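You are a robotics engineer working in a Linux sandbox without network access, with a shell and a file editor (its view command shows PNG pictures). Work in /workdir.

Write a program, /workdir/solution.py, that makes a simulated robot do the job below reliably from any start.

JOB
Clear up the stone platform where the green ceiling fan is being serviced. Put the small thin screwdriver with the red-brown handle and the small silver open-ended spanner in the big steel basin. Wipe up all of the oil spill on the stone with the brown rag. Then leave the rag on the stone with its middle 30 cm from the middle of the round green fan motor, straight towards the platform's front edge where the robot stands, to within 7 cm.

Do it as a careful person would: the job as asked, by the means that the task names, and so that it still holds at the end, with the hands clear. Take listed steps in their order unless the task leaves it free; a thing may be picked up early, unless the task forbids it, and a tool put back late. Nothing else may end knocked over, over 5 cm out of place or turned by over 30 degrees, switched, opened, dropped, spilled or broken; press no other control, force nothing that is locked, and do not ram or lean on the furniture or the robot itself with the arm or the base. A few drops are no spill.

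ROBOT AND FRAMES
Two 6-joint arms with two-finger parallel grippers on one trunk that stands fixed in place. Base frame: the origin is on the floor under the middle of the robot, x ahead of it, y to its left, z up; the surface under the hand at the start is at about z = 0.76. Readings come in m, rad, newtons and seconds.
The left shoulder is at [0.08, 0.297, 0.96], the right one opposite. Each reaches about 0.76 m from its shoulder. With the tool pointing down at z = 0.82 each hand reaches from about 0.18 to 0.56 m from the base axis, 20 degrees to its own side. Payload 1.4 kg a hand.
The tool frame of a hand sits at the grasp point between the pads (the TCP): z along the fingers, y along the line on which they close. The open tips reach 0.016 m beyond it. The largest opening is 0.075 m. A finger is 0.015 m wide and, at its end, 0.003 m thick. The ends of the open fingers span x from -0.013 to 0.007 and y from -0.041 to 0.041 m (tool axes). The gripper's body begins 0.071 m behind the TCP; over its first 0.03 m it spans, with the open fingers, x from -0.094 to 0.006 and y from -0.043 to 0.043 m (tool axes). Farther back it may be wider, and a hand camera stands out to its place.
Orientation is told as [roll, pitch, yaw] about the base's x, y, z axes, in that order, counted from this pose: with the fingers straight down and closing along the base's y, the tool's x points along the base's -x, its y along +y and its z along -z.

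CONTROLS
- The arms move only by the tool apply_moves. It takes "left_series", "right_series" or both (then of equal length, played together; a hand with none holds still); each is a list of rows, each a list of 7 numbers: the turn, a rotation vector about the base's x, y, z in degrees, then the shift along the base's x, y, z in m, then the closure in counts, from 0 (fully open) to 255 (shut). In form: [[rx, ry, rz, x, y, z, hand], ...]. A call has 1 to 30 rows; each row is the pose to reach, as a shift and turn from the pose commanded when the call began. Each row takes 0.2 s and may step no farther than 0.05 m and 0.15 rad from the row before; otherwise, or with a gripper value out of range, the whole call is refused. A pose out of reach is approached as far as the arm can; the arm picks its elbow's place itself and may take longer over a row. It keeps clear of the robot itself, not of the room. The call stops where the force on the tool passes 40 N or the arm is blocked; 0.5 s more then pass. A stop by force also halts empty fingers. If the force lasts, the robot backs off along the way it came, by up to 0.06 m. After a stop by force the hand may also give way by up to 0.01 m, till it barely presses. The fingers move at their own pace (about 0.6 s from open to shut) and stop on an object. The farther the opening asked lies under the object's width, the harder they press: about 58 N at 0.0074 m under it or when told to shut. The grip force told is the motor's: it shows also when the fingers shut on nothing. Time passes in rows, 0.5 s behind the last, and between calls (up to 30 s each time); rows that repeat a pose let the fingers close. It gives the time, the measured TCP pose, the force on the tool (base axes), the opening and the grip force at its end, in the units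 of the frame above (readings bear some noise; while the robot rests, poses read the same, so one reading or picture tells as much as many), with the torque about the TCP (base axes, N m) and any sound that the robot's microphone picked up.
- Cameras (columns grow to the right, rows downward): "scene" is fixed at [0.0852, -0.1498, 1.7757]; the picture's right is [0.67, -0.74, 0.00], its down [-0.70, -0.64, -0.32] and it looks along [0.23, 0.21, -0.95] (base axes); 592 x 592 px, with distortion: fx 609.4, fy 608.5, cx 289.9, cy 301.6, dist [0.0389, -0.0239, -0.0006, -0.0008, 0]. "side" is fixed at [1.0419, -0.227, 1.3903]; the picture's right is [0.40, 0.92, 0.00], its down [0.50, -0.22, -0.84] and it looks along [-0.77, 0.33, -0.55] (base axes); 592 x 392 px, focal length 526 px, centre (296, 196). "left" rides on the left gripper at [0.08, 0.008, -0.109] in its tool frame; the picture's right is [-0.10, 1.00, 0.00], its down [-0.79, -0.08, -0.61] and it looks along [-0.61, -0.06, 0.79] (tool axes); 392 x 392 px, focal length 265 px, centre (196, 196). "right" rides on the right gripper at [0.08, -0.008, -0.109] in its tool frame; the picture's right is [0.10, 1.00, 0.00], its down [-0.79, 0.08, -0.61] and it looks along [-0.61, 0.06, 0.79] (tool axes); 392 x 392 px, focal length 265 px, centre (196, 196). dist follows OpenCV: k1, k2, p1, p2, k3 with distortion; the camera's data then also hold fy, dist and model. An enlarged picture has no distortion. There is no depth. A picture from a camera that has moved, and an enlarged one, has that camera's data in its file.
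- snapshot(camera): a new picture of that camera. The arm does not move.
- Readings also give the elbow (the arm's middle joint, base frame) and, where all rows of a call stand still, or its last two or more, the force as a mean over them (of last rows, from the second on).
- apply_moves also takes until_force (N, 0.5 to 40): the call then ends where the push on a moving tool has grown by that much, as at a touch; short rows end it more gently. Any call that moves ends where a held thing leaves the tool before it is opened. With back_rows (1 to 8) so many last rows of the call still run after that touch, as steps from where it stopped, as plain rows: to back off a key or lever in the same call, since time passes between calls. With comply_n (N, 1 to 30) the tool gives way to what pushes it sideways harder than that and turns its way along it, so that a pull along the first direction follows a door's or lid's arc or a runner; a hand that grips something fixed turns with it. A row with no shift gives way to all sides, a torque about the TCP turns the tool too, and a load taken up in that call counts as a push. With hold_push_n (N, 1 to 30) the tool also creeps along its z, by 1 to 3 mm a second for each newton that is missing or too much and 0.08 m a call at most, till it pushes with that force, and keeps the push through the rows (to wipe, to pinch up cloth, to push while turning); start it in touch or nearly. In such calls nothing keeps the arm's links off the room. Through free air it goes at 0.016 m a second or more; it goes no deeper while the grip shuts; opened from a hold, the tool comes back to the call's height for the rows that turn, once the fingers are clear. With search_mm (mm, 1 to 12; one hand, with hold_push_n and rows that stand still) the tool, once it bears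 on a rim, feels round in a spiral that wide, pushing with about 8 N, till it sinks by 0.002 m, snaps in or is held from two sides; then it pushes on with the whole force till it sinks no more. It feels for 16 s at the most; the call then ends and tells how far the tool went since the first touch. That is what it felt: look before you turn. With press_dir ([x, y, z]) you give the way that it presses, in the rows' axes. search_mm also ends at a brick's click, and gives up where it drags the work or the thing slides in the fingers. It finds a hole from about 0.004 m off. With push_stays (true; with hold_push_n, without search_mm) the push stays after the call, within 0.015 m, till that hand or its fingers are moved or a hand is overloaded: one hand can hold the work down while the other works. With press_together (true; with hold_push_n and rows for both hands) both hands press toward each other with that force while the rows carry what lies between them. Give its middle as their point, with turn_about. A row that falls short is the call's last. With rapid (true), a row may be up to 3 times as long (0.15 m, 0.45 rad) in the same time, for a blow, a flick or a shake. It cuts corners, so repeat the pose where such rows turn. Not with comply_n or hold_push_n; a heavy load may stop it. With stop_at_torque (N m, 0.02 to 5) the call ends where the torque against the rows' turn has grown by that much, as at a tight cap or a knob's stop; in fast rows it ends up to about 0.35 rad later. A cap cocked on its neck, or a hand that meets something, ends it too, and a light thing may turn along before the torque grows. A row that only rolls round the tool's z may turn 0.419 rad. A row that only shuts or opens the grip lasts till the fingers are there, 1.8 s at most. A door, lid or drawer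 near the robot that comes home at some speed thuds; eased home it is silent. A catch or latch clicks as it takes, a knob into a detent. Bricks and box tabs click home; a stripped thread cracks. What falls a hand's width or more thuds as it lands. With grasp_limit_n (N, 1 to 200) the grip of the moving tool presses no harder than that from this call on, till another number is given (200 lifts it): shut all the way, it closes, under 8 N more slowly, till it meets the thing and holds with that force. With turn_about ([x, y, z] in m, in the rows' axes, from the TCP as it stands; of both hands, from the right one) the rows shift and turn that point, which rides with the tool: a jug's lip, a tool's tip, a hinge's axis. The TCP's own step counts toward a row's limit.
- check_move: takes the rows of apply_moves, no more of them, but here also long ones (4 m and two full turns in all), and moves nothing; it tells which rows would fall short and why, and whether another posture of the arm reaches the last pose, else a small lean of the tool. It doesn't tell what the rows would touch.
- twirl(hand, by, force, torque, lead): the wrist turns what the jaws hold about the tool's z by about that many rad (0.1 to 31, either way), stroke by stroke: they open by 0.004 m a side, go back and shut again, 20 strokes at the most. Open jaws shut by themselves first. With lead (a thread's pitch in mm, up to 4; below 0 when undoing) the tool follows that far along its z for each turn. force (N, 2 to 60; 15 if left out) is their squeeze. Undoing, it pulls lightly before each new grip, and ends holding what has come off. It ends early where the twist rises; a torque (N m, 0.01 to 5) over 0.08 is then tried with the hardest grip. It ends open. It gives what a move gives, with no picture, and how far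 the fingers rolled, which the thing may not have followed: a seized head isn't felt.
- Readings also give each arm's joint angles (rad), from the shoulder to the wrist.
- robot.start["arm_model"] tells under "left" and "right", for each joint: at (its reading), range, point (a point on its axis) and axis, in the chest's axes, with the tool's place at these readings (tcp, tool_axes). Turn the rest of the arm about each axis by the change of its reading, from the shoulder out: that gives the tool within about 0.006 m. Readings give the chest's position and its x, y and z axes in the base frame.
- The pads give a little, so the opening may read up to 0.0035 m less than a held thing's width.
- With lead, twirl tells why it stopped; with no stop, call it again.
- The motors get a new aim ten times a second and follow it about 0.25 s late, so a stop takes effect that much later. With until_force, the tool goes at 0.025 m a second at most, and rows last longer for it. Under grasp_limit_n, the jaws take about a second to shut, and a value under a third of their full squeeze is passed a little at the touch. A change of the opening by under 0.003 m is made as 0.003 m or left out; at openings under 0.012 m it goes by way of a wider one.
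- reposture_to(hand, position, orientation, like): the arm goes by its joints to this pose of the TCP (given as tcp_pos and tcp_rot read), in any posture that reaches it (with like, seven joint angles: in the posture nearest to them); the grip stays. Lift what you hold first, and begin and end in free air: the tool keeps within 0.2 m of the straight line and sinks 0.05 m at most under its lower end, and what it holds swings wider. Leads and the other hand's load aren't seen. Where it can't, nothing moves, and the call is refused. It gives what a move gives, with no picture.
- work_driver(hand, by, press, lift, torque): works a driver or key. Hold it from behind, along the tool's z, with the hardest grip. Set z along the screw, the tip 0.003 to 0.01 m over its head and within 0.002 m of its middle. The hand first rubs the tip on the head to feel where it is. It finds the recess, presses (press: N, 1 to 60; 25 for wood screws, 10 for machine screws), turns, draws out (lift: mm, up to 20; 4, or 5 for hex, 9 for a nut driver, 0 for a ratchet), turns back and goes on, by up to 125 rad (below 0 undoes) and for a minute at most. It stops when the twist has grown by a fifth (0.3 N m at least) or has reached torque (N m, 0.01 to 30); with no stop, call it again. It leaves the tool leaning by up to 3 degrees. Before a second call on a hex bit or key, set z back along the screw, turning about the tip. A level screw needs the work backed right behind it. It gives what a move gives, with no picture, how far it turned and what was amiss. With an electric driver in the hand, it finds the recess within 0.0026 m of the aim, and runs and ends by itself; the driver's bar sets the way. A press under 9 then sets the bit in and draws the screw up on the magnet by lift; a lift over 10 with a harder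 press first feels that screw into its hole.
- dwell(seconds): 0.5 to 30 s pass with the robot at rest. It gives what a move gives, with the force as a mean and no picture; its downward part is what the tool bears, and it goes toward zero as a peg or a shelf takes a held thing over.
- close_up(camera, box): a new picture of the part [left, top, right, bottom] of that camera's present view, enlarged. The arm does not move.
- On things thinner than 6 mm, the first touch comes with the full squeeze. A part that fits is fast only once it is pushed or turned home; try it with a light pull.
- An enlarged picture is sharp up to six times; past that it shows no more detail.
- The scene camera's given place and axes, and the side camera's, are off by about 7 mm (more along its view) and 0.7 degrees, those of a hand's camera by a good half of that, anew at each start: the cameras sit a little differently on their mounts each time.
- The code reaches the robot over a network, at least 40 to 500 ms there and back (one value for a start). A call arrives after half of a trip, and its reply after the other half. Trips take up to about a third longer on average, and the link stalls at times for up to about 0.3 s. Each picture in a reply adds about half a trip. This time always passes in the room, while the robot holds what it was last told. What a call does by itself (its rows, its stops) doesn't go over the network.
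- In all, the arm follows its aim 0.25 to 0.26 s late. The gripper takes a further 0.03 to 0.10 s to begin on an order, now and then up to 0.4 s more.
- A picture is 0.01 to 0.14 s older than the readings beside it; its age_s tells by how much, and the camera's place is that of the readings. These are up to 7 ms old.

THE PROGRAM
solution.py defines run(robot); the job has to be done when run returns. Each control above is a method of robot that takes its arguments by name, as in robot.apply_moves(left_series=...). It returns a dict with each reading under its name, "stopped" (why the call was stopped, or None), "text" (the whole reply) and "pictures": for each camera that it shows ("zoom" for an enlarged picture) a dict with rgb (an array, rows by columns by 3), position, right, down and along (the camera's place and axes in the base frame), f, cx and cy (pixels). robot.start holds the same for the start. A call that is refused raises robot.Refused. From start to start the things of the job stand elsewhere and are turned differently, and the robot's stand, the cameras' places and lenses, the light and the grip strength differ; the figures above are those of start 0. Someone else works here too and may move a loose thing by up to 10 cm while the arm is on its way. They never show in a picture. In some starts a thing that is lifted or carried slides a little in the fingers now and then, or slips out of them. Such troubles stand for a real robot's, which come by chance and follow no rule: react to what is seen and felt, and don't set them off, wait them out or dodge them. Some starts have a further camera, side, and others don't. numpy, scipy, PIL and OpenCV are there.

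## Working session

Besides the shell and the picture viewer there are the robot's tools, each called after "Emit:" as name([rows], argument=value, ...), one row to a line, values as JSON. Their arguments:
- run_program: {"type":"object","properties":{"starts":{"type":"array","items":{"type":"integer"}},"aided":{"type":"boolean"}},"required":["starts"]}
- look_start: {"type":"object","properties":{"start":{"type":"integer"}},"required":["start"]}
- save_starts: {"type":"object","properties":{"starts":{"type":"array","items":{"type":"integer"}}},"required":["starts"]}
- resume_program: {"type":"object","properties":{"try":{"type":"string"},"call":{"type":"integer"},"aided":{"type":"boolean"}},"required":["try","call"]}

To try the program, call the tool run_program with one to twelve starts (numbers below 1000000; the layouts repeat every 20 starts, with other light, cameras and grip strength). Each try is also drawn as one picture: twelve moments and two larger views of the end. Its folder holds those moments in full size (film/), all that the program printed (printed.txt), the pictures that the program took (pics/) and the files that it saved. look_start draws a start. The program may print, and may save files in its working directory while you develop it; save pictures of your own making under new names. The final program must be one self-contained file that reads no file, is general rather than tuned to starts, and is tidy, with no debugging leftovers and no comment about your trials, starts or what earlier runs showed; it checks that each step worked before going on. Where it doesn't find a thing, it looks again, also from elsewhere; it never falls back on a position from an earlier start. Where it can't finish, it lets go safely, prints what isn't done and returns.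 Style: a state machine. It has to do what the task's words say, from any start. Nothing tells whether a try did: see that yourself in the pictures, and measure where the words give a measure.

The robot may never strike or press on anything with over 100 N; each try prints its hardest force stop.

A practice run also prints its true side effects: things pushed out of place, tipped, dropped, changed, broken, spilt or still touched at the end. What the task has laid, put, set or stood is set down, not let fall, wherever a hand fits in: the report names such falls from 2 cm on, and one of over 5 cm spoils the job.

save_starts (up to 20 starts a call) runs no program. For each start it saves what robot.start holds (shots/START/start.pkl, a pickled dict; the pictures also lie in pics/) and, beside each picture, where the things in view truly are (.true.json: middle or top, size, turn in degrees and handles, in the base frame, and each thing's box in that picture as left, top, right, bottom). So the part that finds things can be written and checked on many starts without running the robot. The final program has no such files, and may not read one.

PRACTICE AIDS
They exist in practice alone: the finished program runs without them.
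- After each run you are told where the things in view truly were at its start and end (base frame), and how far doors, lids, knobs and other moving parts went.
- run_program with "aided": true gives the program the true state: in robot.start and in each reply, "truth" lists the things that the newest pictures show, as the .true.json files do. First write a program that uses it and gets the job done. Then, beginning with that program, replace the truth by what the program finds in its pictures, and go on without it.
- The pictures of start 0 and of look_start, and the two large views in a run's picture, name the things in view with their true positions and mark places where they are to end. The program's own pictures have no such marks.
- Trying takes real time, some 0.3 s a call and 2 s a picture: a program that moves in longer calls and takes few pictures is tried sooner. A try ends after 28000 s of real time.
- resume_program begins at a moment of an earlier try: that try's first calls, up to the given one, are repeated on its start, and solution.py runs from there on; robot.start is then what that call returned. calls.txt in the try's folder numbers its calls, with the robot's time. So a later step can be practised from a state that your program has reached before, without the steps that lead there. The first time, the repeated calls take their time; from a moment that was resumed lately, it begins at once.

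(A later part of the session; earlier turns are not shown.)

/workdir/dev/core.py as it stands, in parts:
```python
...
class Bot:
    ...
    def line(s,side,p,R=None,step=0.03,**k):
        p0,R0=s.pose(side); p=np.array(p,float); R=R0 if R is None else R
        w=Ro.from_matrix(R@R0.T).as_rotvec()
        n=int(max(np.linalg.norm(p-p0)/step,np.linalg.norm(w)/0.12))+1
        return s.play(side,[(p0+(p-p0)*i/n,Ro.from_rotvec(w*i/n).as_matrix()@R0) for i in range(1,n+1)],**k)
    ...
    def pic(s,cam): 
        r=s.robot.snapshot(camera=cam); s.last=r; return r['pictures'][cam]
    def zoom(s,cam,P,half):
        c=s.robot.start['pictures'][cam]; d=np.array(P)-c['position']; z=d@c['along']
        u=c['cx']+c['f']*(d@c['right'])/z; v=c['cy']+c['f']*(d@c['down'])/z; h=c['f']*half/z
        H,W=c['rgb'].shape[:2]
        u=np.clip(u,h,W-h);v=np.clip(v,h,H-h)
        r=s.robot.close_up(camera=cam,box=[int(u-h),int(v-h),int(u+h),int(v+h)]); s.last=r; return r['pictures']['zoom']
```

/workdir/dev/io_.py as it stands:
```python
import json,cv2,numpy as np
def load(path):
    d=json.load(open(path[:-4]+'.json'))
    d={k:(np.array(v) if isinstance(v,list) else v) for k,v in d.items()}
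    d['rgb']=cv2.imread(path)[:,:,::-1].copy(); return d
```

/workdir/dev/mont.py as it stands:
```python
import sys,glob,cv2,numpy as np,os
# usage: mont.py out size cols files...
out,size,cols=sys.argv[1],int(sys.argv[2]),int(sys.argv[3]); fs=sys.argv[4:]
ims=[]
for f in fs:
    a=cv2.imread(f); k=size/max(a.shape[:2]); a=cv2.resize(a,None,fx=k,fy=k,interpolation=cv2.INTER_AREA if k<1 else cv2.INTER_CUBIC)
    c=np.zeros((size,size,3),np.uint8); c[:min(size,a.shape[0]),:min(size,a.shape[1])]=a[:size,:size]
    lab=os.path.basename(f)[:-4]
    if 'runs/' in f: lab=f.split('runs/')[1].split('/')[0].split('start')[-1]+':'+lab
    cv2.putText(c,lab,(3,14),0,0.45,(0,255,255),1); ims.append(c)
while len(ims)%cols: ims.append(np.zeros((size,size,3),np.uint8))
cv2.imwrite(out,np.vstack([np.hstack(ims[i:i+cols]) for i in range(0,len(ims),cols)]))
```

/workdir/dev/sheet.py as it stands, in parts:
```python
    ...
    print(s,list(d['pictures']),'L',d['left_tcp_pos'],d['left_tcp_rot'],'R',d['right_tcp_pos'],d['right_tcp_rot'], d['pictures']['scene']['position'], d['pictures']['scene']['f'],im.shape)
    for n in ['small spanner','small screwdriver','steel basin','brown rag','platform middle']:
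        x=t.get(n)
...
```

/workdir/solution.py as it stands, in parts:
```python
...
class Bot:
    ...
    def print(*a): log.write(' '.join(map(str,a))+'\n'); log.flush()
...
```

View /workdir/dev/v.png

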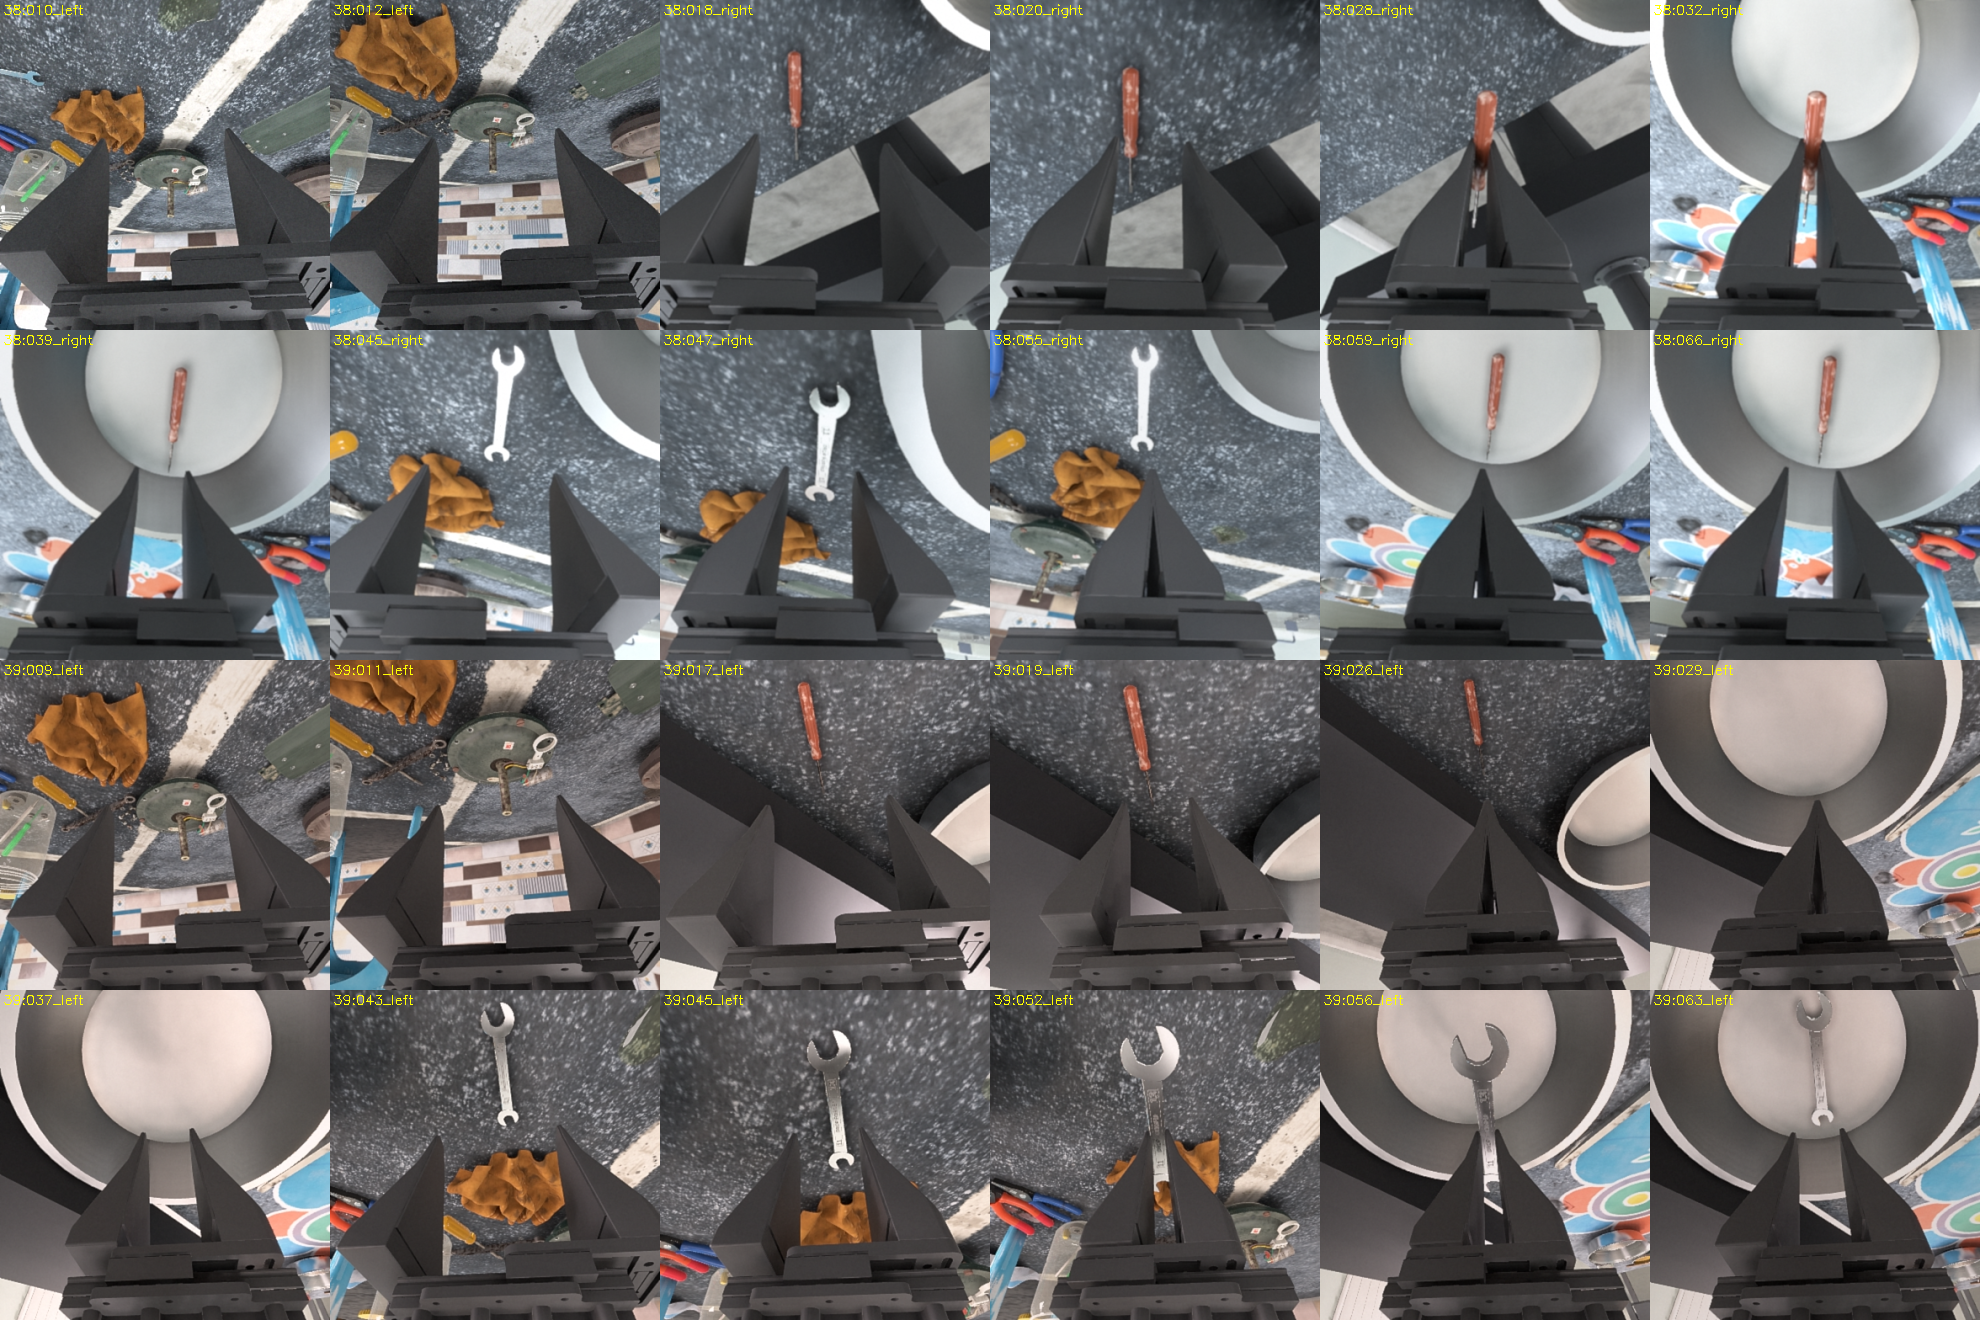

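```bash
cd /workdir/dev; cat > vis.py <<'E'
import numpy as np, cv2
from scipy.spatial.transform import Rotation as Ro
STONE=0.76; PX=0.001
def project(pic,pts):
    d=np.asarray(pts)-pic['position']; z=d@pic['along']; z=np.where(z>0.02,z,np.nan)
    return pic['cx']+pic['f']*(d@pic['right'])/z, pic['cy']+pic['f']*(d@pic['down'])/z
class Plan:
    def __init__(s,pics,lo,hi,z=STONE,px=PX):
        s.lo=np.array(lo,float); s.px=px; s.z=z; s.eye=pics[0]['position']
        x,y=np.meshgrid(np.arange(lo[0],hi[0],px),np.arange(lo[1],hi[1],px))
        G=np.dstack([x,y,np.full_like(x,z)])
        s.rgb=np.zeros(x.shape+(3,),np.uint8); s.seen=np.zeros(x.shape,bool)
        for p in pics:
            u,v=project(p,G); h,w=p['rgb'].shape[:2]
            ok=(u>-0.5)&(u<w+0.5)&(v>-0.5)&(v<h+0.5)
            im=cv2.remap(p['rgb'],np.nan_to_num(u-0.5).astype('f4'),np.nan_to_num(v-0.5).astype('f4'),cv2.INTER_LINEAR,borderMode=cv2.BORDER_REPLICATE)
            s.rgb[ok]=im[ok]; s.seen|=ok
    def xy(s,uv): return s.lo+np.asarray(uv)*s.px
    def uv(s,xy): return (np.asarray(xy)[...,:2]-s.lo)/s.px
def relief(rgb):
    g=cv2.GaussianBlur(cv2.cvtColor(rgb,cv2.COLOR_RGB2GRAY).astype('f4'),(0,0),1.0)
    g=g-cv2.GaussianBlur(g,(0,0),6)
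    g=g/np.sqrt(cv2.GaussianBlur(g*g,(0,0),12)+9)
    return np.clip(128+45*g,0,255).astype('u1')
def features(plan):
    k,d=cv2.SIFT_create(contrastThreshold=0.03).detectAndCompute(relief(plan.rgb),cv2.erode(plan.seen.astype('u1'),np.ones((9,9))))
    return plan.xy(np.array([p.pt for p in k])),d
def register(pic,ref,verbose=False):
    c=pic['position']; a=pic['along']-0.35*pic['down']; c=c+a*(STONE-c[2])/min(a[2],-0.5)
    half=np.clip(0.9*np.linalg.norm(c-pic['position']),0.15,0.3)
    view=Plan([pic],c[:2]-half,c[:2]+half)
    xy,d=features(view); rxy,rd=ref
    near=np.abs(rxy-c[:2]).max(1)<half+0.05; rxy,rd=rxy[near],rd[near]
    mask=(np.abs(xy[:,None]-rxy[None]).max(2)<0.07).astype('u1')
    m=[p for p,*q in (k for k in cv2.BFMatcher().knnMatch(d,rd,2,mask=mask) if len(k)==2) if p.distance<0.85*q[0].distance]
    src=np.c_[xy[[p.queryIdx for p in m]],np.full(len(m),STONE)]; dst=np.c_[rxy[[p.trainIdx for p in m]],np.full(len(m),STONE)]
    H,inl=cv2.findHomography(src[:,:2]*1000,dst[:,:2]*1000,cv2.RANSAC,1.5,maxIters=5000)
    inl=inl.ravel()>0
    uv=np.c_[project(pic,src[inl])]
    K=np.array([[pic['f'],0,pic['cx']],[0,pic['f'],pic['cy']],[0,0,1]])
    A=np.array([pic['right'],pic['down'],pic['along']])
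    r,t=cv2.solvePnPRefineLM(dst[inl],uv,K,None,Ro.from_matrix(A).as_rotvec().reshape(3,1),(-A@pic['position']).reshape(3,1))
    B=Ro.from_rotvec(r.ravel()).as_matrix(); pos=-B.T@t.ravel()
    out=dict(pic,position=pos,right=B[0],down=B[1],along=B[2])
    res=np.linalg.norm(np.c_[project(out,dst[inl])]-uv,axis=1)
    D=B.T@A
    tcp=pic['position']+A.T@(np.array([[-0.10,1,0],[-0.79,-0.08,-0.61],[-0.61,-0.06,0.79]])@[-0.08,0,0.125])
    if verbose: print(f'n {len(m)} inl {inl.sum()} res {np.sqrt((res**2).mean()):.2f} rot',np.degrees(Ro.from_matrix(D).as_rotvec()).round(1),'tip',((pos+D@(tcp-pic['position'])-tcp)*1000).round(1))
    return out
E
cat > t.py <<'E'
from vis import *
from io_ import load
import glob,time
for d in sorted(glob.glob('../runs/006*')):
    z=sorted(glob.glob(d+'/pics/*zoom.png'))
    t=time.time(); P=Plan([load(f) for f in z[:4]],(0.1,-0.45),(1.1,0.7)); ref=features(P); print(d,len(ref[0]),time.time()-t)
    cv2.imwrite(f'map{d[-2:]}.png',P.rgb[:,:,::-1])
    fs=[f for f in sorted(glob.glob(d+'/pics/*.png')) if 'zoom' not in f and '000_' not in f]
    for i in (0,1,2,3,5,7,8,10):
        print(fs[i][-13:],end=' ')
        try: register(load(fs[i]),ref,True)
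        except Exception as e: print('fail',str(e)[:50])
E
python3 t.py; python3 mont.py v.png 600 3 map??.png
```

```text
../runs/006_start28 21961 0.871143102645874
/009_left.png n 1400 inl 1213 res 0.30 rot [ 1.3  1.3 -1.7] tip [-5.5 -6.3 -5.4]
/012_left.png n 897 inl 666 res 0.30 rot [ 1.7  1.4 -1.4] tip [-6.3 -5.1 -6.9]
017_right.png n 1440 inl 1353 res 0.30 rot [-2.6  2.7  1.2] tip [ -0.9 -10.9  -1.9]
019_right.png n 738 inl 699 res 0.41 rot [-2.6  2.7  1.2] tip [ -0.5 -11.3  -1.1]
030_right.png n 194 inl 161 res 0.30 rot [-0.9  3.5  1.3] tip [-3.1 -1.9  0.7]
042_right.png n 902 inl 837 res 0.31 rot [-0.4  3.4  0.9] tip [-7.6 -8.4  1.1]
044_right.png n 452 inl 387 res 0.36 rot [-0.5  3.4  1.2] tip [-9.  -6.9  1.4]
055_right.png n 186 inl 135 res 0.34 rot [-0.9  3.6  1.3] tip [-3.2 -1.9  0.3]
../runs/006_start33 22540 0.722299337387085
/010_left.png n 1978 inl 1760 res 0.26 rot [-0.6 -1.1  1.1] tip [-11.5  -3.2   3.9]
/012_left.png n 1011 inl 808 res 0.28 rot [-0.7 -1.   1. ] tip [-13.4  -1.9   4.9]
/018_left.png n 1895 inl 1838 res 0.30 rot [-0.4 -1.6  1.2] tip [-10.7  -6.5   3.1]
/020_left.png n 814 inl 777 res 0.41 rot [-0.5 -1.6  1.1] tip [-10.3  -6.6   3. ]
/031_left.png n 139 inl 88 res 0.27 rot [-0.2 -0.5  1.5] tip [-9.2 -1.6 -1.4]
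/045_left.png n 1091 inl 1009 res 0.34 rot [-0.4 -0.2  1.1] tip [-13.4   1.8  -0. ]
/047_left.png n 668 inl 621 res 0.40 rot [-0.5 -0.8  1.3] tip [-9.5  4.1  3.6]
/058_left.png n 264 inl 186 res 0.31 rot [-0.4 -0.5  1.4] tip [-9.4 -1.6 -0.7]
../runs/006_start34 15007 0.7409348487854004
/010_left.png n 888 inl 787 res 0.33 rot [-3.6  0.9  2.2] tip [-3.3 -4.2  6. ]
/012_left.png n 168 inl 98 res 0.31 rot [-3.6  1.   1.3] tip [-2.4 -3.9  4.7]
/018_left.png n 1458 inl 1393 res 0.32 rot [-1.5  1.7  3.3] tip [-6.8  0.1  1.3]
/020_left.png n 853 inl 814 res 0.36 rot [-1.5  1.7  3.4] tip [-6.   1.3  0.6]
/032_left.png n 124 inl 87 res 0.38 rot [-1.2  2.2  2.8] tip [-3.  -7.1 -0.1]
045_right.png n 966 inl 901 res 0.30 rot [ 0.9 -0.9 -3.2] tip [ -6.  -12.5   1.9]
047_right.png n 585 inl 551 res 0.33 rot [ 1.1 -0.8 -3.2] tip [ -5.5 -13.1   1.3]
059_right.png n 103 inl 64 res 0.33 rot [ 0.8 -1.8 -3. ] tip [ 0.5 -3.4  3.6]
../runs/006_start36 25315 0.824955940246582
/009_left.png n 2162 inl 1915 res 0.30 rot [ 0.4  0.2 -2.3] tip [ 6.7 -2.2 -1.7]
/012_left.png n 1296 inl 1021 res 0.34 rot [ 0.9  0.3 -2.4] tip [ 7.7 -2.  -2.8]
/017_left.png n 1522 inl 1455 res 0.32 rot [-0.9 -0.  -2.2] tip [ 0.8 -7.7 -0.3]
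/019_left.png n 724 inl 690 res 0.43 rot [-0.9  0.  -2.3] tip [ 1.5 -8.3  0.2]
/030_left.png n 232 inl 155 res 0.25 rot [ 1.7 -0.1 -2.2] tip [12.   3.3 -9.3]
/043_left.png n 1407 inl 1322 res 0.41 rot [ 0.4  1.  -2.4] tip [-0.5 -6.  -3.7]
/045_left.png n 834 inl 784 res 0.50 rot [ 0.5  1.  -2.5] tip [-0.5 -6.3 -3.5]
/056_left.png n 165 inl 100 res 0.26 rot [ 2.2  0.7 -2. ] tip [ 2.6  2.1 -9.6]
../runs/006_start38 20681 0.7732131481170654
/010_left.png n 1725 inl 1544 res 0.31 rot [-3.  -1.8 -1.3] tip [5.9 7.3 2.1]
/012_left.png n 764 inl 575 res 0.30 rot [-2.6 -1.7 -1.9] tip [4.9 8.7 5.3]
018_right.png n 710 inl 635 res 0.39 rot [-4.3  2.4 -3.1] tip [ -3.   -8.2 -13.6]
020_right.png n 503 inl 468 res 0.44 rot [-4.3  2.3 -3. ] tip [ -3.8  -7.8 -13.8]
032_right.png n 73 inl 52 res 0.46 rot [-1.8  2.1 -2.3] tip [ -1.6  -1.2 -16.6]
045_right.png n 540 inl 487 res 0.45 rot [ 2.  -0.9 -2.4] tip [23.9 23.8 16.7]
047_right.png n 389 inl 351 res 0.43 rot [-0.7  4.9 -2.3] tip [ -5.7   9.3 -15.2]
059_right.png n 67 inl 35 res 0.42 rot [-1.5  1.8 -2.4] tip [ -0.1  -1.6 -13.4]
../runs/006_start39 18250 0.6462373733520508
/009_left.png n 978 inl 784 res 0.30 rot [ 0.9 -2.3 -2. ] tip [ 1.4 -5.1  3.3]
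/011_left.png n 373 inl 233 res 0.27 rot [ 1.4 -2.3 -1.5] tip [ 1.  -3.7  4.6]
/017_left.png n 717 inl 623 res 0.34 rot [-1.4 -2.1 -2.4] tip [ -1.5 -16.2   2. ]
/019_left.png n 627 inl 565 res 0.35 rot [-1.4 -2.  -2.4] tip [ -1.5 -16.5   1.9]
/029_left.png n 91 inl 37 res 0.30 rot [-1.3 -2.3 -2.1] tip [  0.5 -16.2   1.3]
/043_left.png n 1346 inl 1279 res 0.29 rot [-0.2 -2.5 -2.1] tip [ 2.3 -8.5  0.8]
/045_left.png n 856 inl 818 res 0.34 rot [-0.1 -2.5 -2.3] tip [  2.1 -10.4  -0.1]
/056_left.png n 102 inl 25 res 6.12 rot [-5.4  0.1 -4.5] tip [ 15.5 -30.9 -29.3]
```

View /workdir/dev/v.png

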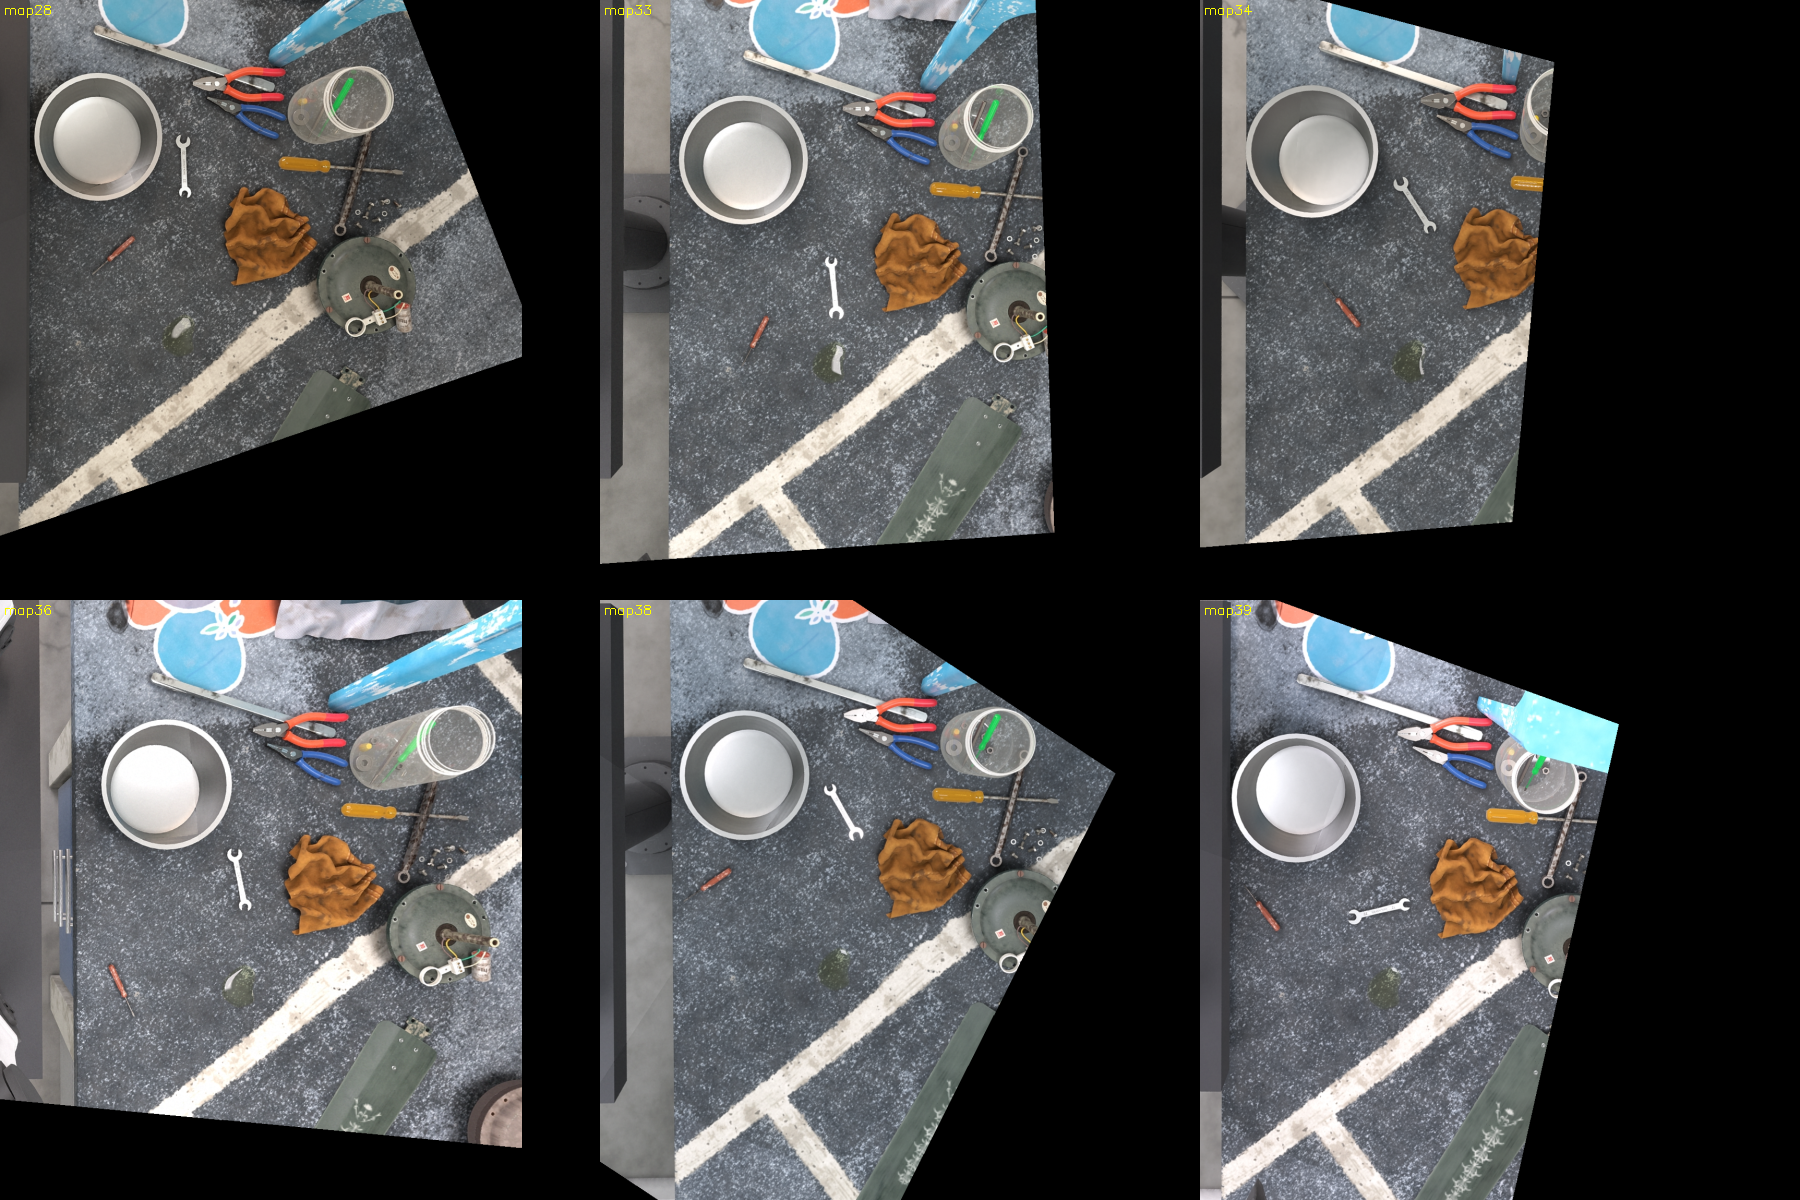

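```bash
cd /workdir/dev; cat > t.py <<'E'
from vis import *
from io_ import load
import glob,time,pickle,json
def und(p):
    K=np.array([[p['f'],0,p['cx']],[0,p['fy'],p['cy']],[0,0,1]]); K2=K.copy();K2[1,1]=p['f']
    return dict(p,rgb=cv2.undistort(p['rgb'],K,p['dist'],None,K2))
out=[]
for s in (0,5,3,16,19,14):
    p=und(pickle.load(open(f'../shots/{s}/start.pkl','rb'))['pictures']['scene'])
    P=Plan([p],(-0.15,-0.5),(0.25,0.5),z=0.866,px=0.0015); im=(255*(P.rgb/255.)**0.6).astype('u1')
    for x in np.arange(-0.1,0.25,0.05): u=int(P.uv([x,0])[0]); cv2.line(im,(u,0),(u,15),(255,0,0)); cv2.line(im,(u,320),(u,345),(255,0,0)); cv2.putText(im,f'{x*100:.0f}',(u,28),0,0.35,(255,0,0))
    for y in (-0.4,-0.3,0.3,0.4): v=int(P.uv([0,y])[1]); cv2.line(im,(0,v),(260,v),(255,255,0))
    out.append(im)
a=np.hstack(out)
o=[]
for d,b,m in (('28',(0.29,-0.18),(0.793,0.092)),('36',(0.39,-0.08),(0.893,0.192))):
    z=[load(f) for f in sorted(glob.glob(f'../runs/006_start{d}/pics/*zoom.png'))]
    for c,h,zz in ((b,0.835,z[4:]),(m,0.79,z[:4])):
        P=Plan(zz,np.array(c)-0.14,np.array(c)+0.14,z=h,px=0.0007); im=P.rgb.copy()
        for r in (0.08,0.09,0.1,0.11,0.12): cv2.ellipse(im,(200,200),(int(r/0.0007),)*2,0,0,20,(255,0,0));cv2.ellipse(im,(200,200),(int(r/0.0007),)*2,0,180,200,(255,0,0))
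        o.append(im[:400,:400])
b=np.hstack(o); a=np.pad(a,((0,0),(0,max(0,b.shape[1]-a.shape[1])),(0,0)))[:,:b.shape[1]]
cv2.imwrite('v.png',np.vstack([a,b])[:,:,::-1])
E
python3 t.py
```

```text
(no output)
```

View /workdir/dev/v.png

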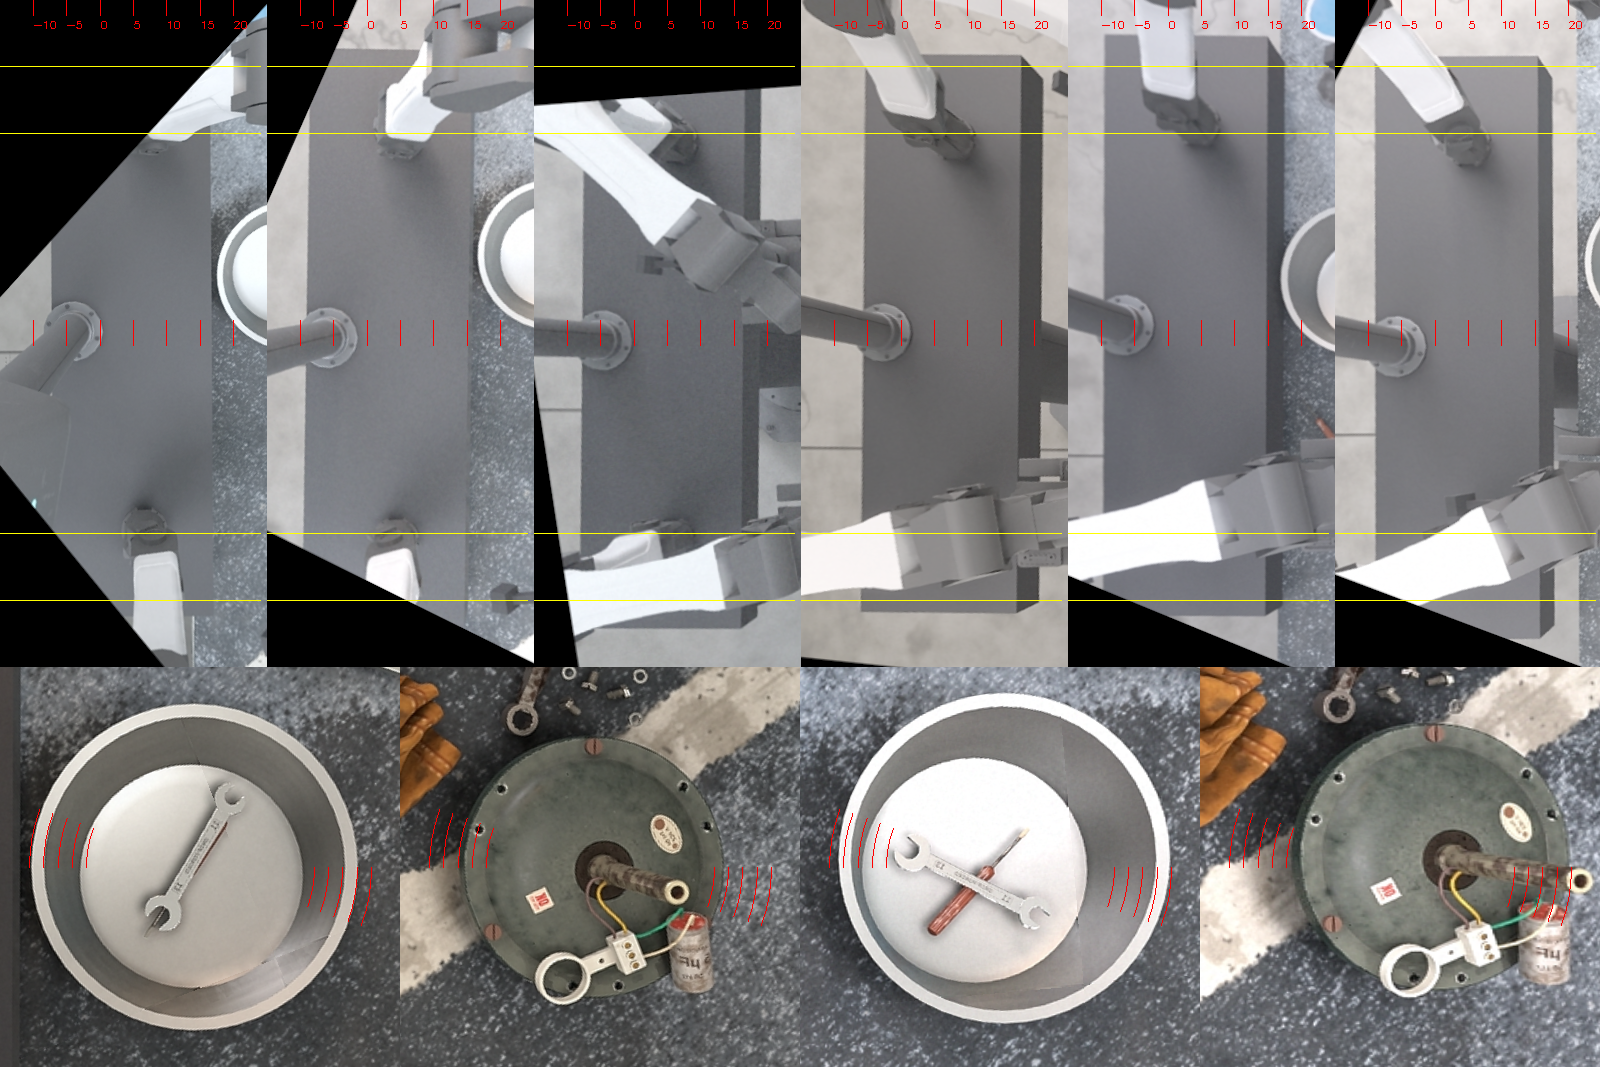

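```bash
cd /workdir/dev; cat > t.py <<'E'
from vis import *
from io_ import load
import glob,time,pickle,json
z=load('../runs/002_start0/pics/004_zoom.png')
P=Plan([z],(0.30,0.05),(0.55,0.37),z=0.764,px=0.00025)
out=[]
for c,a in (((0.414,0.164),-173),((0.354,0.258),86)):
    M=cv2.getRotationMatrix2D(tuple(map(float,P.uv(c))),a,1.5); M[:,2]+=np.array([500,150])-P.uv(c)
    im=cv2.warpAffine(P.rgb,M,(1000,300))
    for k in range(-8,9): cv2.line(im,(500+k*60,0),(500+k*60,300),(0,160,0),1)
    for k in range(-2,3): cv2.line(im,(0,150+k*60),(1000,150+k*60),(0,160,0),1)
    out.append(im)
cv2.imwrite('v.png',np.vstack(out)[:,:,::-1])
E
python3 t.py
```

```text
(no output)
```

View /workdir/dev/v.png

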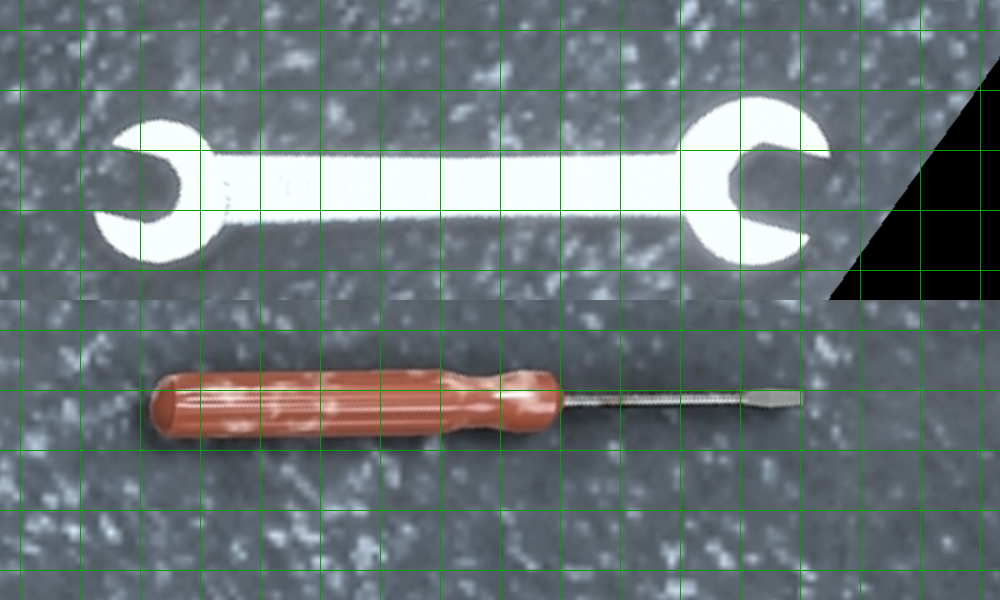

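Emit:
save_starts(starts=[40,41,42,43,44,45,46,47,48,49,50,51,52,53,54,55,56,57,58,59])

```text
shots/40: start.pkl, pics/000_scene.true.json, pics/000_right.true.json, pics/000_left.true.json, pics/000_side.true.json
shots/41: start.pkl, pics/000_scene.true.json, pics/000_right.true.json, pics/000_left.true.json, pics/000_side.true.json
shots/42: start.pkl, pics/000_scene.true.json, pics/000_right.true.json, pics/000_left.true.json, pics/000_side.true.json
shots/43: start.pkl, pics/000_scene.true.json, pics/000_right.true.json, pics/000_left.true.json, pics/000_side.true.json
shots/44: start.pkl, pics/000_scene.true.json, pics/000_right.true.json, pics/000_left.true.json, pics/000_side.true.json
shots/45: start.pkl, pics/000_scene.true.json, pics/000_right.true.json, pics/000_left.true.json, pics/000_side.true.json
shots/46: start.pkl, pics/000_scene.true.json, pics/000_right.true.json, pics/000_left.true.json, pics/000_side.true.json
shots/47: start.pkl, pics/000_scene.true.json, pics/000_right.true.json, pics/000_left.true.json, pics/000_side.true.json
shots/48: start.pkl, pics/000_scene.true.json, pics/000_right.true.json, pics/000_left.true.json, pics/000_side.true.json
shots/49: start.pkl, pics/000_scene.true.json, pics/000_right.true.json, pics/000_left.true.json, pics/000_side.true.json
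shots/50: start.pkl, pics/000_scene.true.json, pics/000_right.true.json, pics/000_left.true.json, pics/000_side.true.json
shots/51: start.pkl, pics/000_scene.true.json, pics/000_right.true.json, pics/000_left.true.json, pics/000_side.true.json
shots/52: start.pkl, pics/000_scene.true.json, pics/000_right.true.json, pics/000_left.true.json, pics/000_side.true.json
shots/53: start.pkl, pics/000_scene.true.json, pics/000_right.true.json, pics/000_left.true.json, pics/000_side.true.json
shots/54: start.pkl, pics/000_scene.true.json, pics/000_right.true.json, pics/000_left.true.json, pics/000_side.true.json
shots/55: start.pkl, pics/000_scene.true.json, pics/000_right.true.json, pics/000_left.true.json, pics/000_side.true.json
shots/56: start.pkl, pics/000_scene.true.json, pics/000_right.true.json, pics/000_left.true.json, pics/000_side.true.json
shots/57: start.pkl, pics/000_scene.true.json, pics/000_right.true.json, pics/000_left.true.json, pics/000_side.true.json
shots/58: start.pkl, pics/000_scene.true.json, pics/000_right.true.json, pics/000_left.true.json, pics/000_side.true.json
shots/59: start.pkl, pics/000_scene.true.json, pics/000_right.true.json, pics/000_left.true.json, pics/000_side.true.json
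```

```bash
cd /workdir/dev; cat >> io_.py <<'E'
import pickle
def und(p):
    K=np.array([[p['f'],0,p['cx']],[0,p['fy'],p['cy']],[0,0,1]]); K2=K.copy();K2[1,1]=p['f']
    return dict(p,rgb=cv2.undistort(p['rgb'],K,p['dist'],None,K2))
def shot(s):
    d=pickle.load(open(f'/workdir/shots/{s}/start.pkl','rb'))
    t={x['name']:x for x in json.load(open(f'/workdir/shots/{s}/pics/000_scene.true.json'))['things']}
    return d,t
E
cat > t.py <<'E'
from vis import *
from io_ import *
import glob
out=[]
for s in list(range(40,60)):
    d,t=shot(s); o=np.array(t['platform middle']['top'][:2])
    P=Plan([und(d['pictures']['scene'])],o+(-0.38,-0.55),o+(0.42,0.25),px=0.0025)
    im=P.rgb[:320,:320].copy(); cv2.putText(im,f'{s}',(3,15),0,0.5,(255,255,0)); out.append(im)
    if s<46: print(s,t['small spanner']['centre'],d['pictures']['scene']['position'],list(d['pictures']))
cv2.imwrite('v.png',np.vstack([np.hstack(out[i:i+5]) for i in range(0,20,5)])[:,:,::-1])
E
python3 t.py
```

```text
40 [0.414, 0.164, 0.762] [0.6754 0.1804 1.7671] ['scene', 'right', 'left', 'side']
41 [0.387, 0.129, 0.762] [0.615  0.0613 1.7715] ['scene', 'right', 'left', 'side']
42 [0.483, -0.034, 0.762] [ 0.383  -0.2938  2.1058] ['scene', 'right', 'left', 'side']
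43 [0.509, 0.046, 0.762] [0.5413 0.2381 1.795 ] ['scene', 'right', 'left', 'side']
44 [0.449, 0.075, 0.762] [ 0.4185 -0.1267  1.7792] ['scene', 'right', 'left', 'side']
45 [0.395, 0.067, 0.762] [ 0.4745 -0.0075  1.8031] ['scene', 'right', 'left', 'side']
```

View /workdir/dev/v.png

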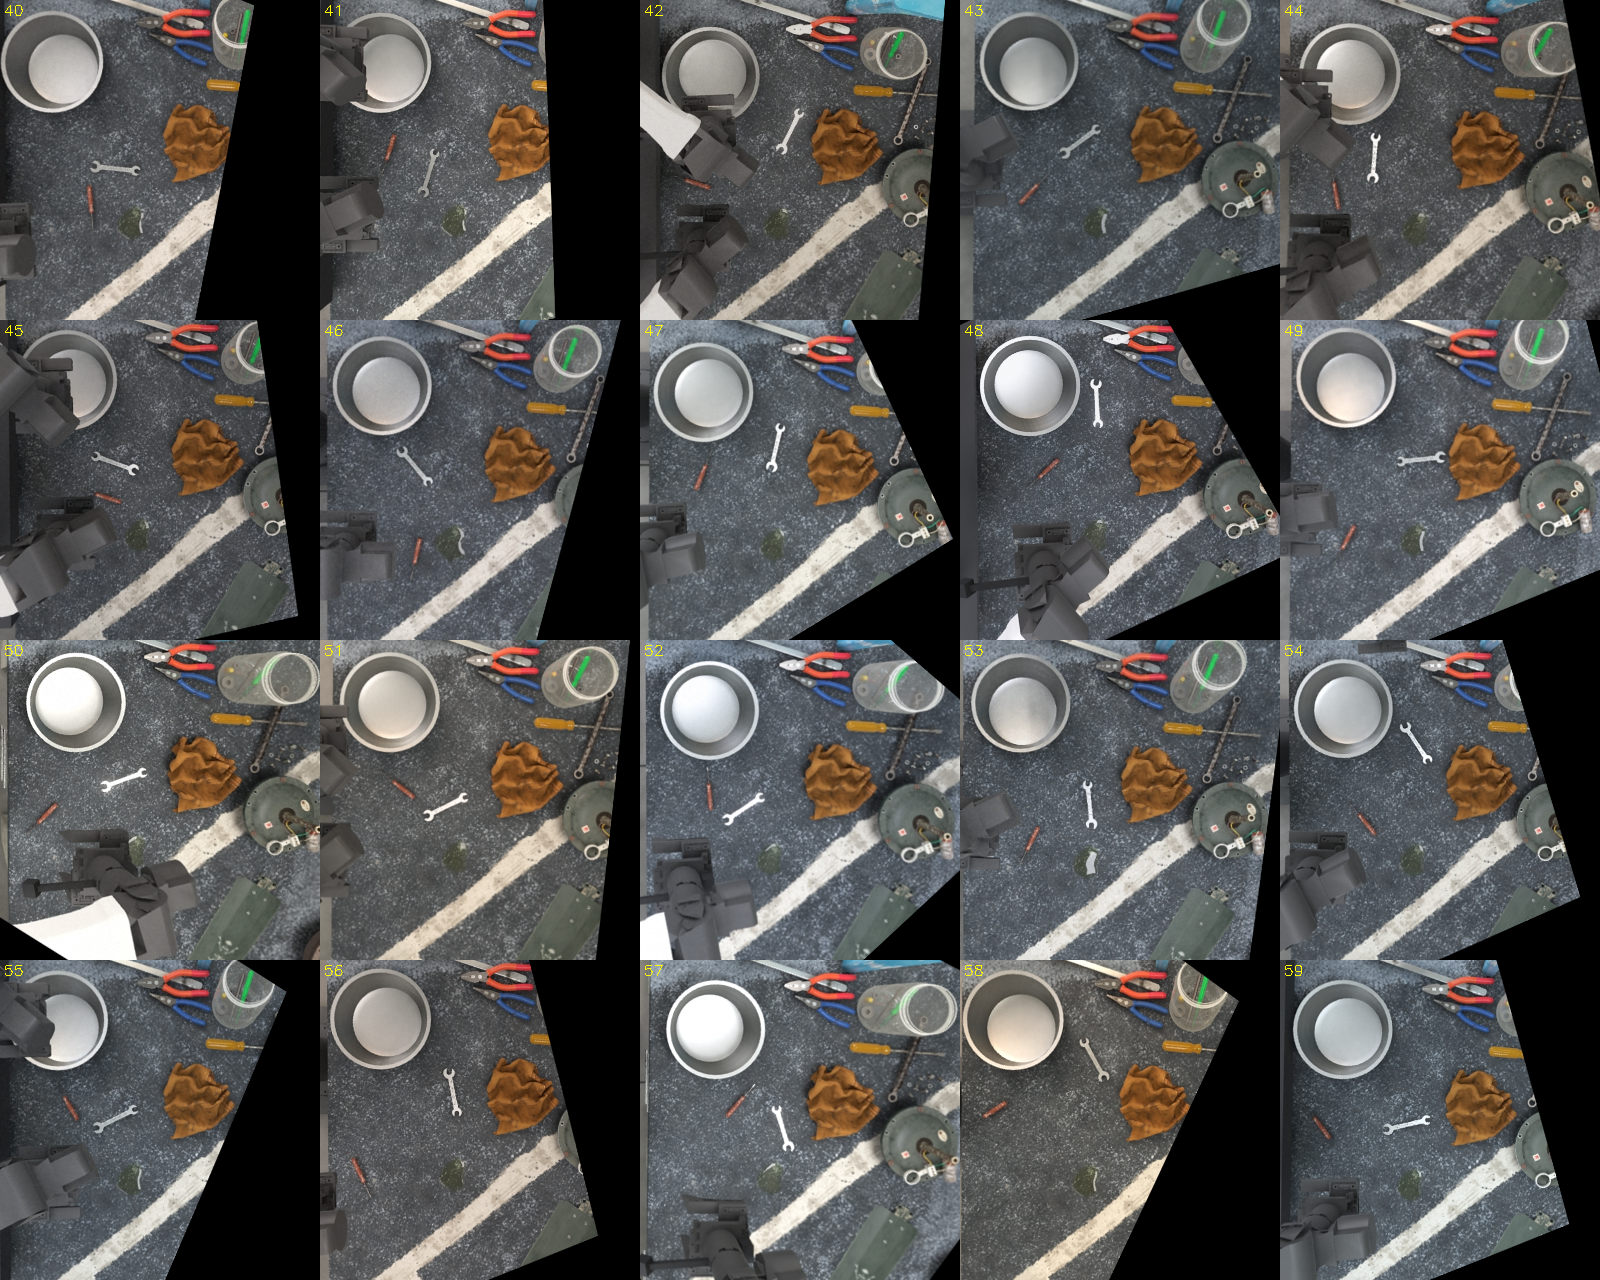

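```bash
cd /workdir/dev; cat > t.py <<'E'
from vis import *
from io_ import *
import glob
def lab(P):
    med=np.median(P.rgb[P.seen],axis=0)
    return cv2.cvtColor(np.clip(P.rgb*(0.33/med),0,1).astype('f4'),cv2.COLOR_RGB2Lab)
rows={}
for s in list(range(20))+list(range(40,60)):
    d,t=shot(s); o=np.array(t['platform middle']['top'][:2])
    P=Plan([und(d['pictures']['scene'])],(0.17,-0.4),(1.1,0.65),px=0.002); L=lab(P)
    def stat(n,c,r,sel):
        u,v=P.uv(c).astype(int); k=int(r/0.002); a=L[v-k:v+k,u-k:u+k].reshape(-1,3)[P.seen[v-k:v+k,u-k:u+k].ravel()]
        if len(a)<2*k*k: return
        key=sel(a); m=np.median(a[key>=np.sort(key)[-max(len(a)//12,1)]] if n not in('rag','motor','blade') else a,axis=0)
        rows.setdefault(n,[]).append([m[0],m[1],m[2],np.hypot(m[1],m[2]),np.degrees(np.arctan2(m[2],m[1]))])
    stat('driver',t['small screwdriver']['centre'],0.04,lambda a:a[:,1])
    stat('rag',t['brown rag']['centre'],0.04,lambda a:a[:,1])
    stat('oil',o+(-0.055,0.005),0.04,lambda a:a[:,2]-a[:,1])
    stat('pliers',o+(0.09,-0.49),0.04,lambda a:a[:,1])
    stat('yellow',o+(0.18,-0.335),0.04,lambda a:a[:,2])
    stat('motor',o+(0.25,-0.14),0.02,lambda a:a[:,2])
    stat('line',o+(0.07,0.01),0.04,lambda a:a[:,0])
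    stat('blade',o+(0.23,0.17),0.02,lambda a:a[:,0])
for n,r in rows.items(): print(n,len(r),'L a b C h\n',np.percentile(r,[0,8,50,92,100],axis=0).round(1))
E
python3 t.py
```

```text
driver 40 L a b C h
 [[27.7 12.5  9.7 15.9 37.3]
 [32.9 15.7 12.7 20.5 38.1]
 [40.5 19.  15.6 24.7 39.8]
 [44.4 20.4 17.4 26.8 41.4]
 [45.7 22.6 18.1 29.  42. ]]
rag 40 L a b C h
 [[29.6 13.7 25.8 29.2 60.7]
 [30.6 13.9 27.3 30.7 61.5]
 [32.3 14.6 28.3 31.8 62.6]
 [33.6 15.5 29.6 33.3 63.4]
 [34.9 15.7 29.9 33.5 64.3]]
oil 40 L a b C h
 [[ 28.1  -4.7   2.7   2.8 110.3]
 [ 29.6  -4.4   6.3   7.1 113. ]
 [ 34.3  -3.8   7.3   8.2 117.1]
 [ 36.1  -2.9   8.    9.2 120. ]
 [ 38.9  -1.    8.4   9.5 121.9]]
pliers 40 L a b C h
 [[46.2 48.8 24.  56.3 24.8]
 [47.8 49.6 26.2 59.  25.7]
 [50.4 54.4 29.1 62.9 28. ]
 [55.7 57.5 44.1 69.4 39.1]
 [57.9 59.4 45.8 73.3 39.6]]
yellow 40 L a b C h
 [[46.9 11.9 47.9 49.3 72.6]
 [48.5 12.5 48.2 50.3 73.2]
 [50.8 13.9 50.4 52.3 74.8]
 [53.8 15.4 52.8 54.7 76. ]
 [56.4 16.  53.9 55.8 76.2]]
motor 33 L a b C h
 [[ 1.380e+01 -2.800e+00  1.000e-01  2.000e-01  1.034e+02]
 [ 1.970e+01 -2.600e+00  2.100e+00  2.700e+00  1.127e+02]
 [ 3.900e+01 -1.800e+00  3.600e+00  4.100e+00  1.188e+02]
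 [ 4.140e+01 -1.100e+00  4.400e+00  4.800e+00  1.300e+02]
 [ 4.500e+01 -2.000e-01  4.700e+00  5.400e+00  1.420e+02]]
line 40 L a b C h
 [[ 77.6  -1.2  -4.7   4.6 -70.6]
 [ 79.7   0.6   6.3   6.7  64.9]
 [ 82.8   1.7   7.5   7.6  76.9]
 [ 87.1   3.1   8.8   9.1  85.3]
 [ 89.2   3.5   9.7   9.9  99.3]]
blade 22 L a b C h
 [[ 32.5  -4.5   3.    4.2 130. ]
 [ 33.6  -4.2   3.2   4.8 131.6]
 [ 36.5  -3.9   3.7   5.3 135.3]
 [ 39.   -3.3   4.1   5.8 139.5]
 [ 40.1  -2.8   4.2   6.  142.9]]
```

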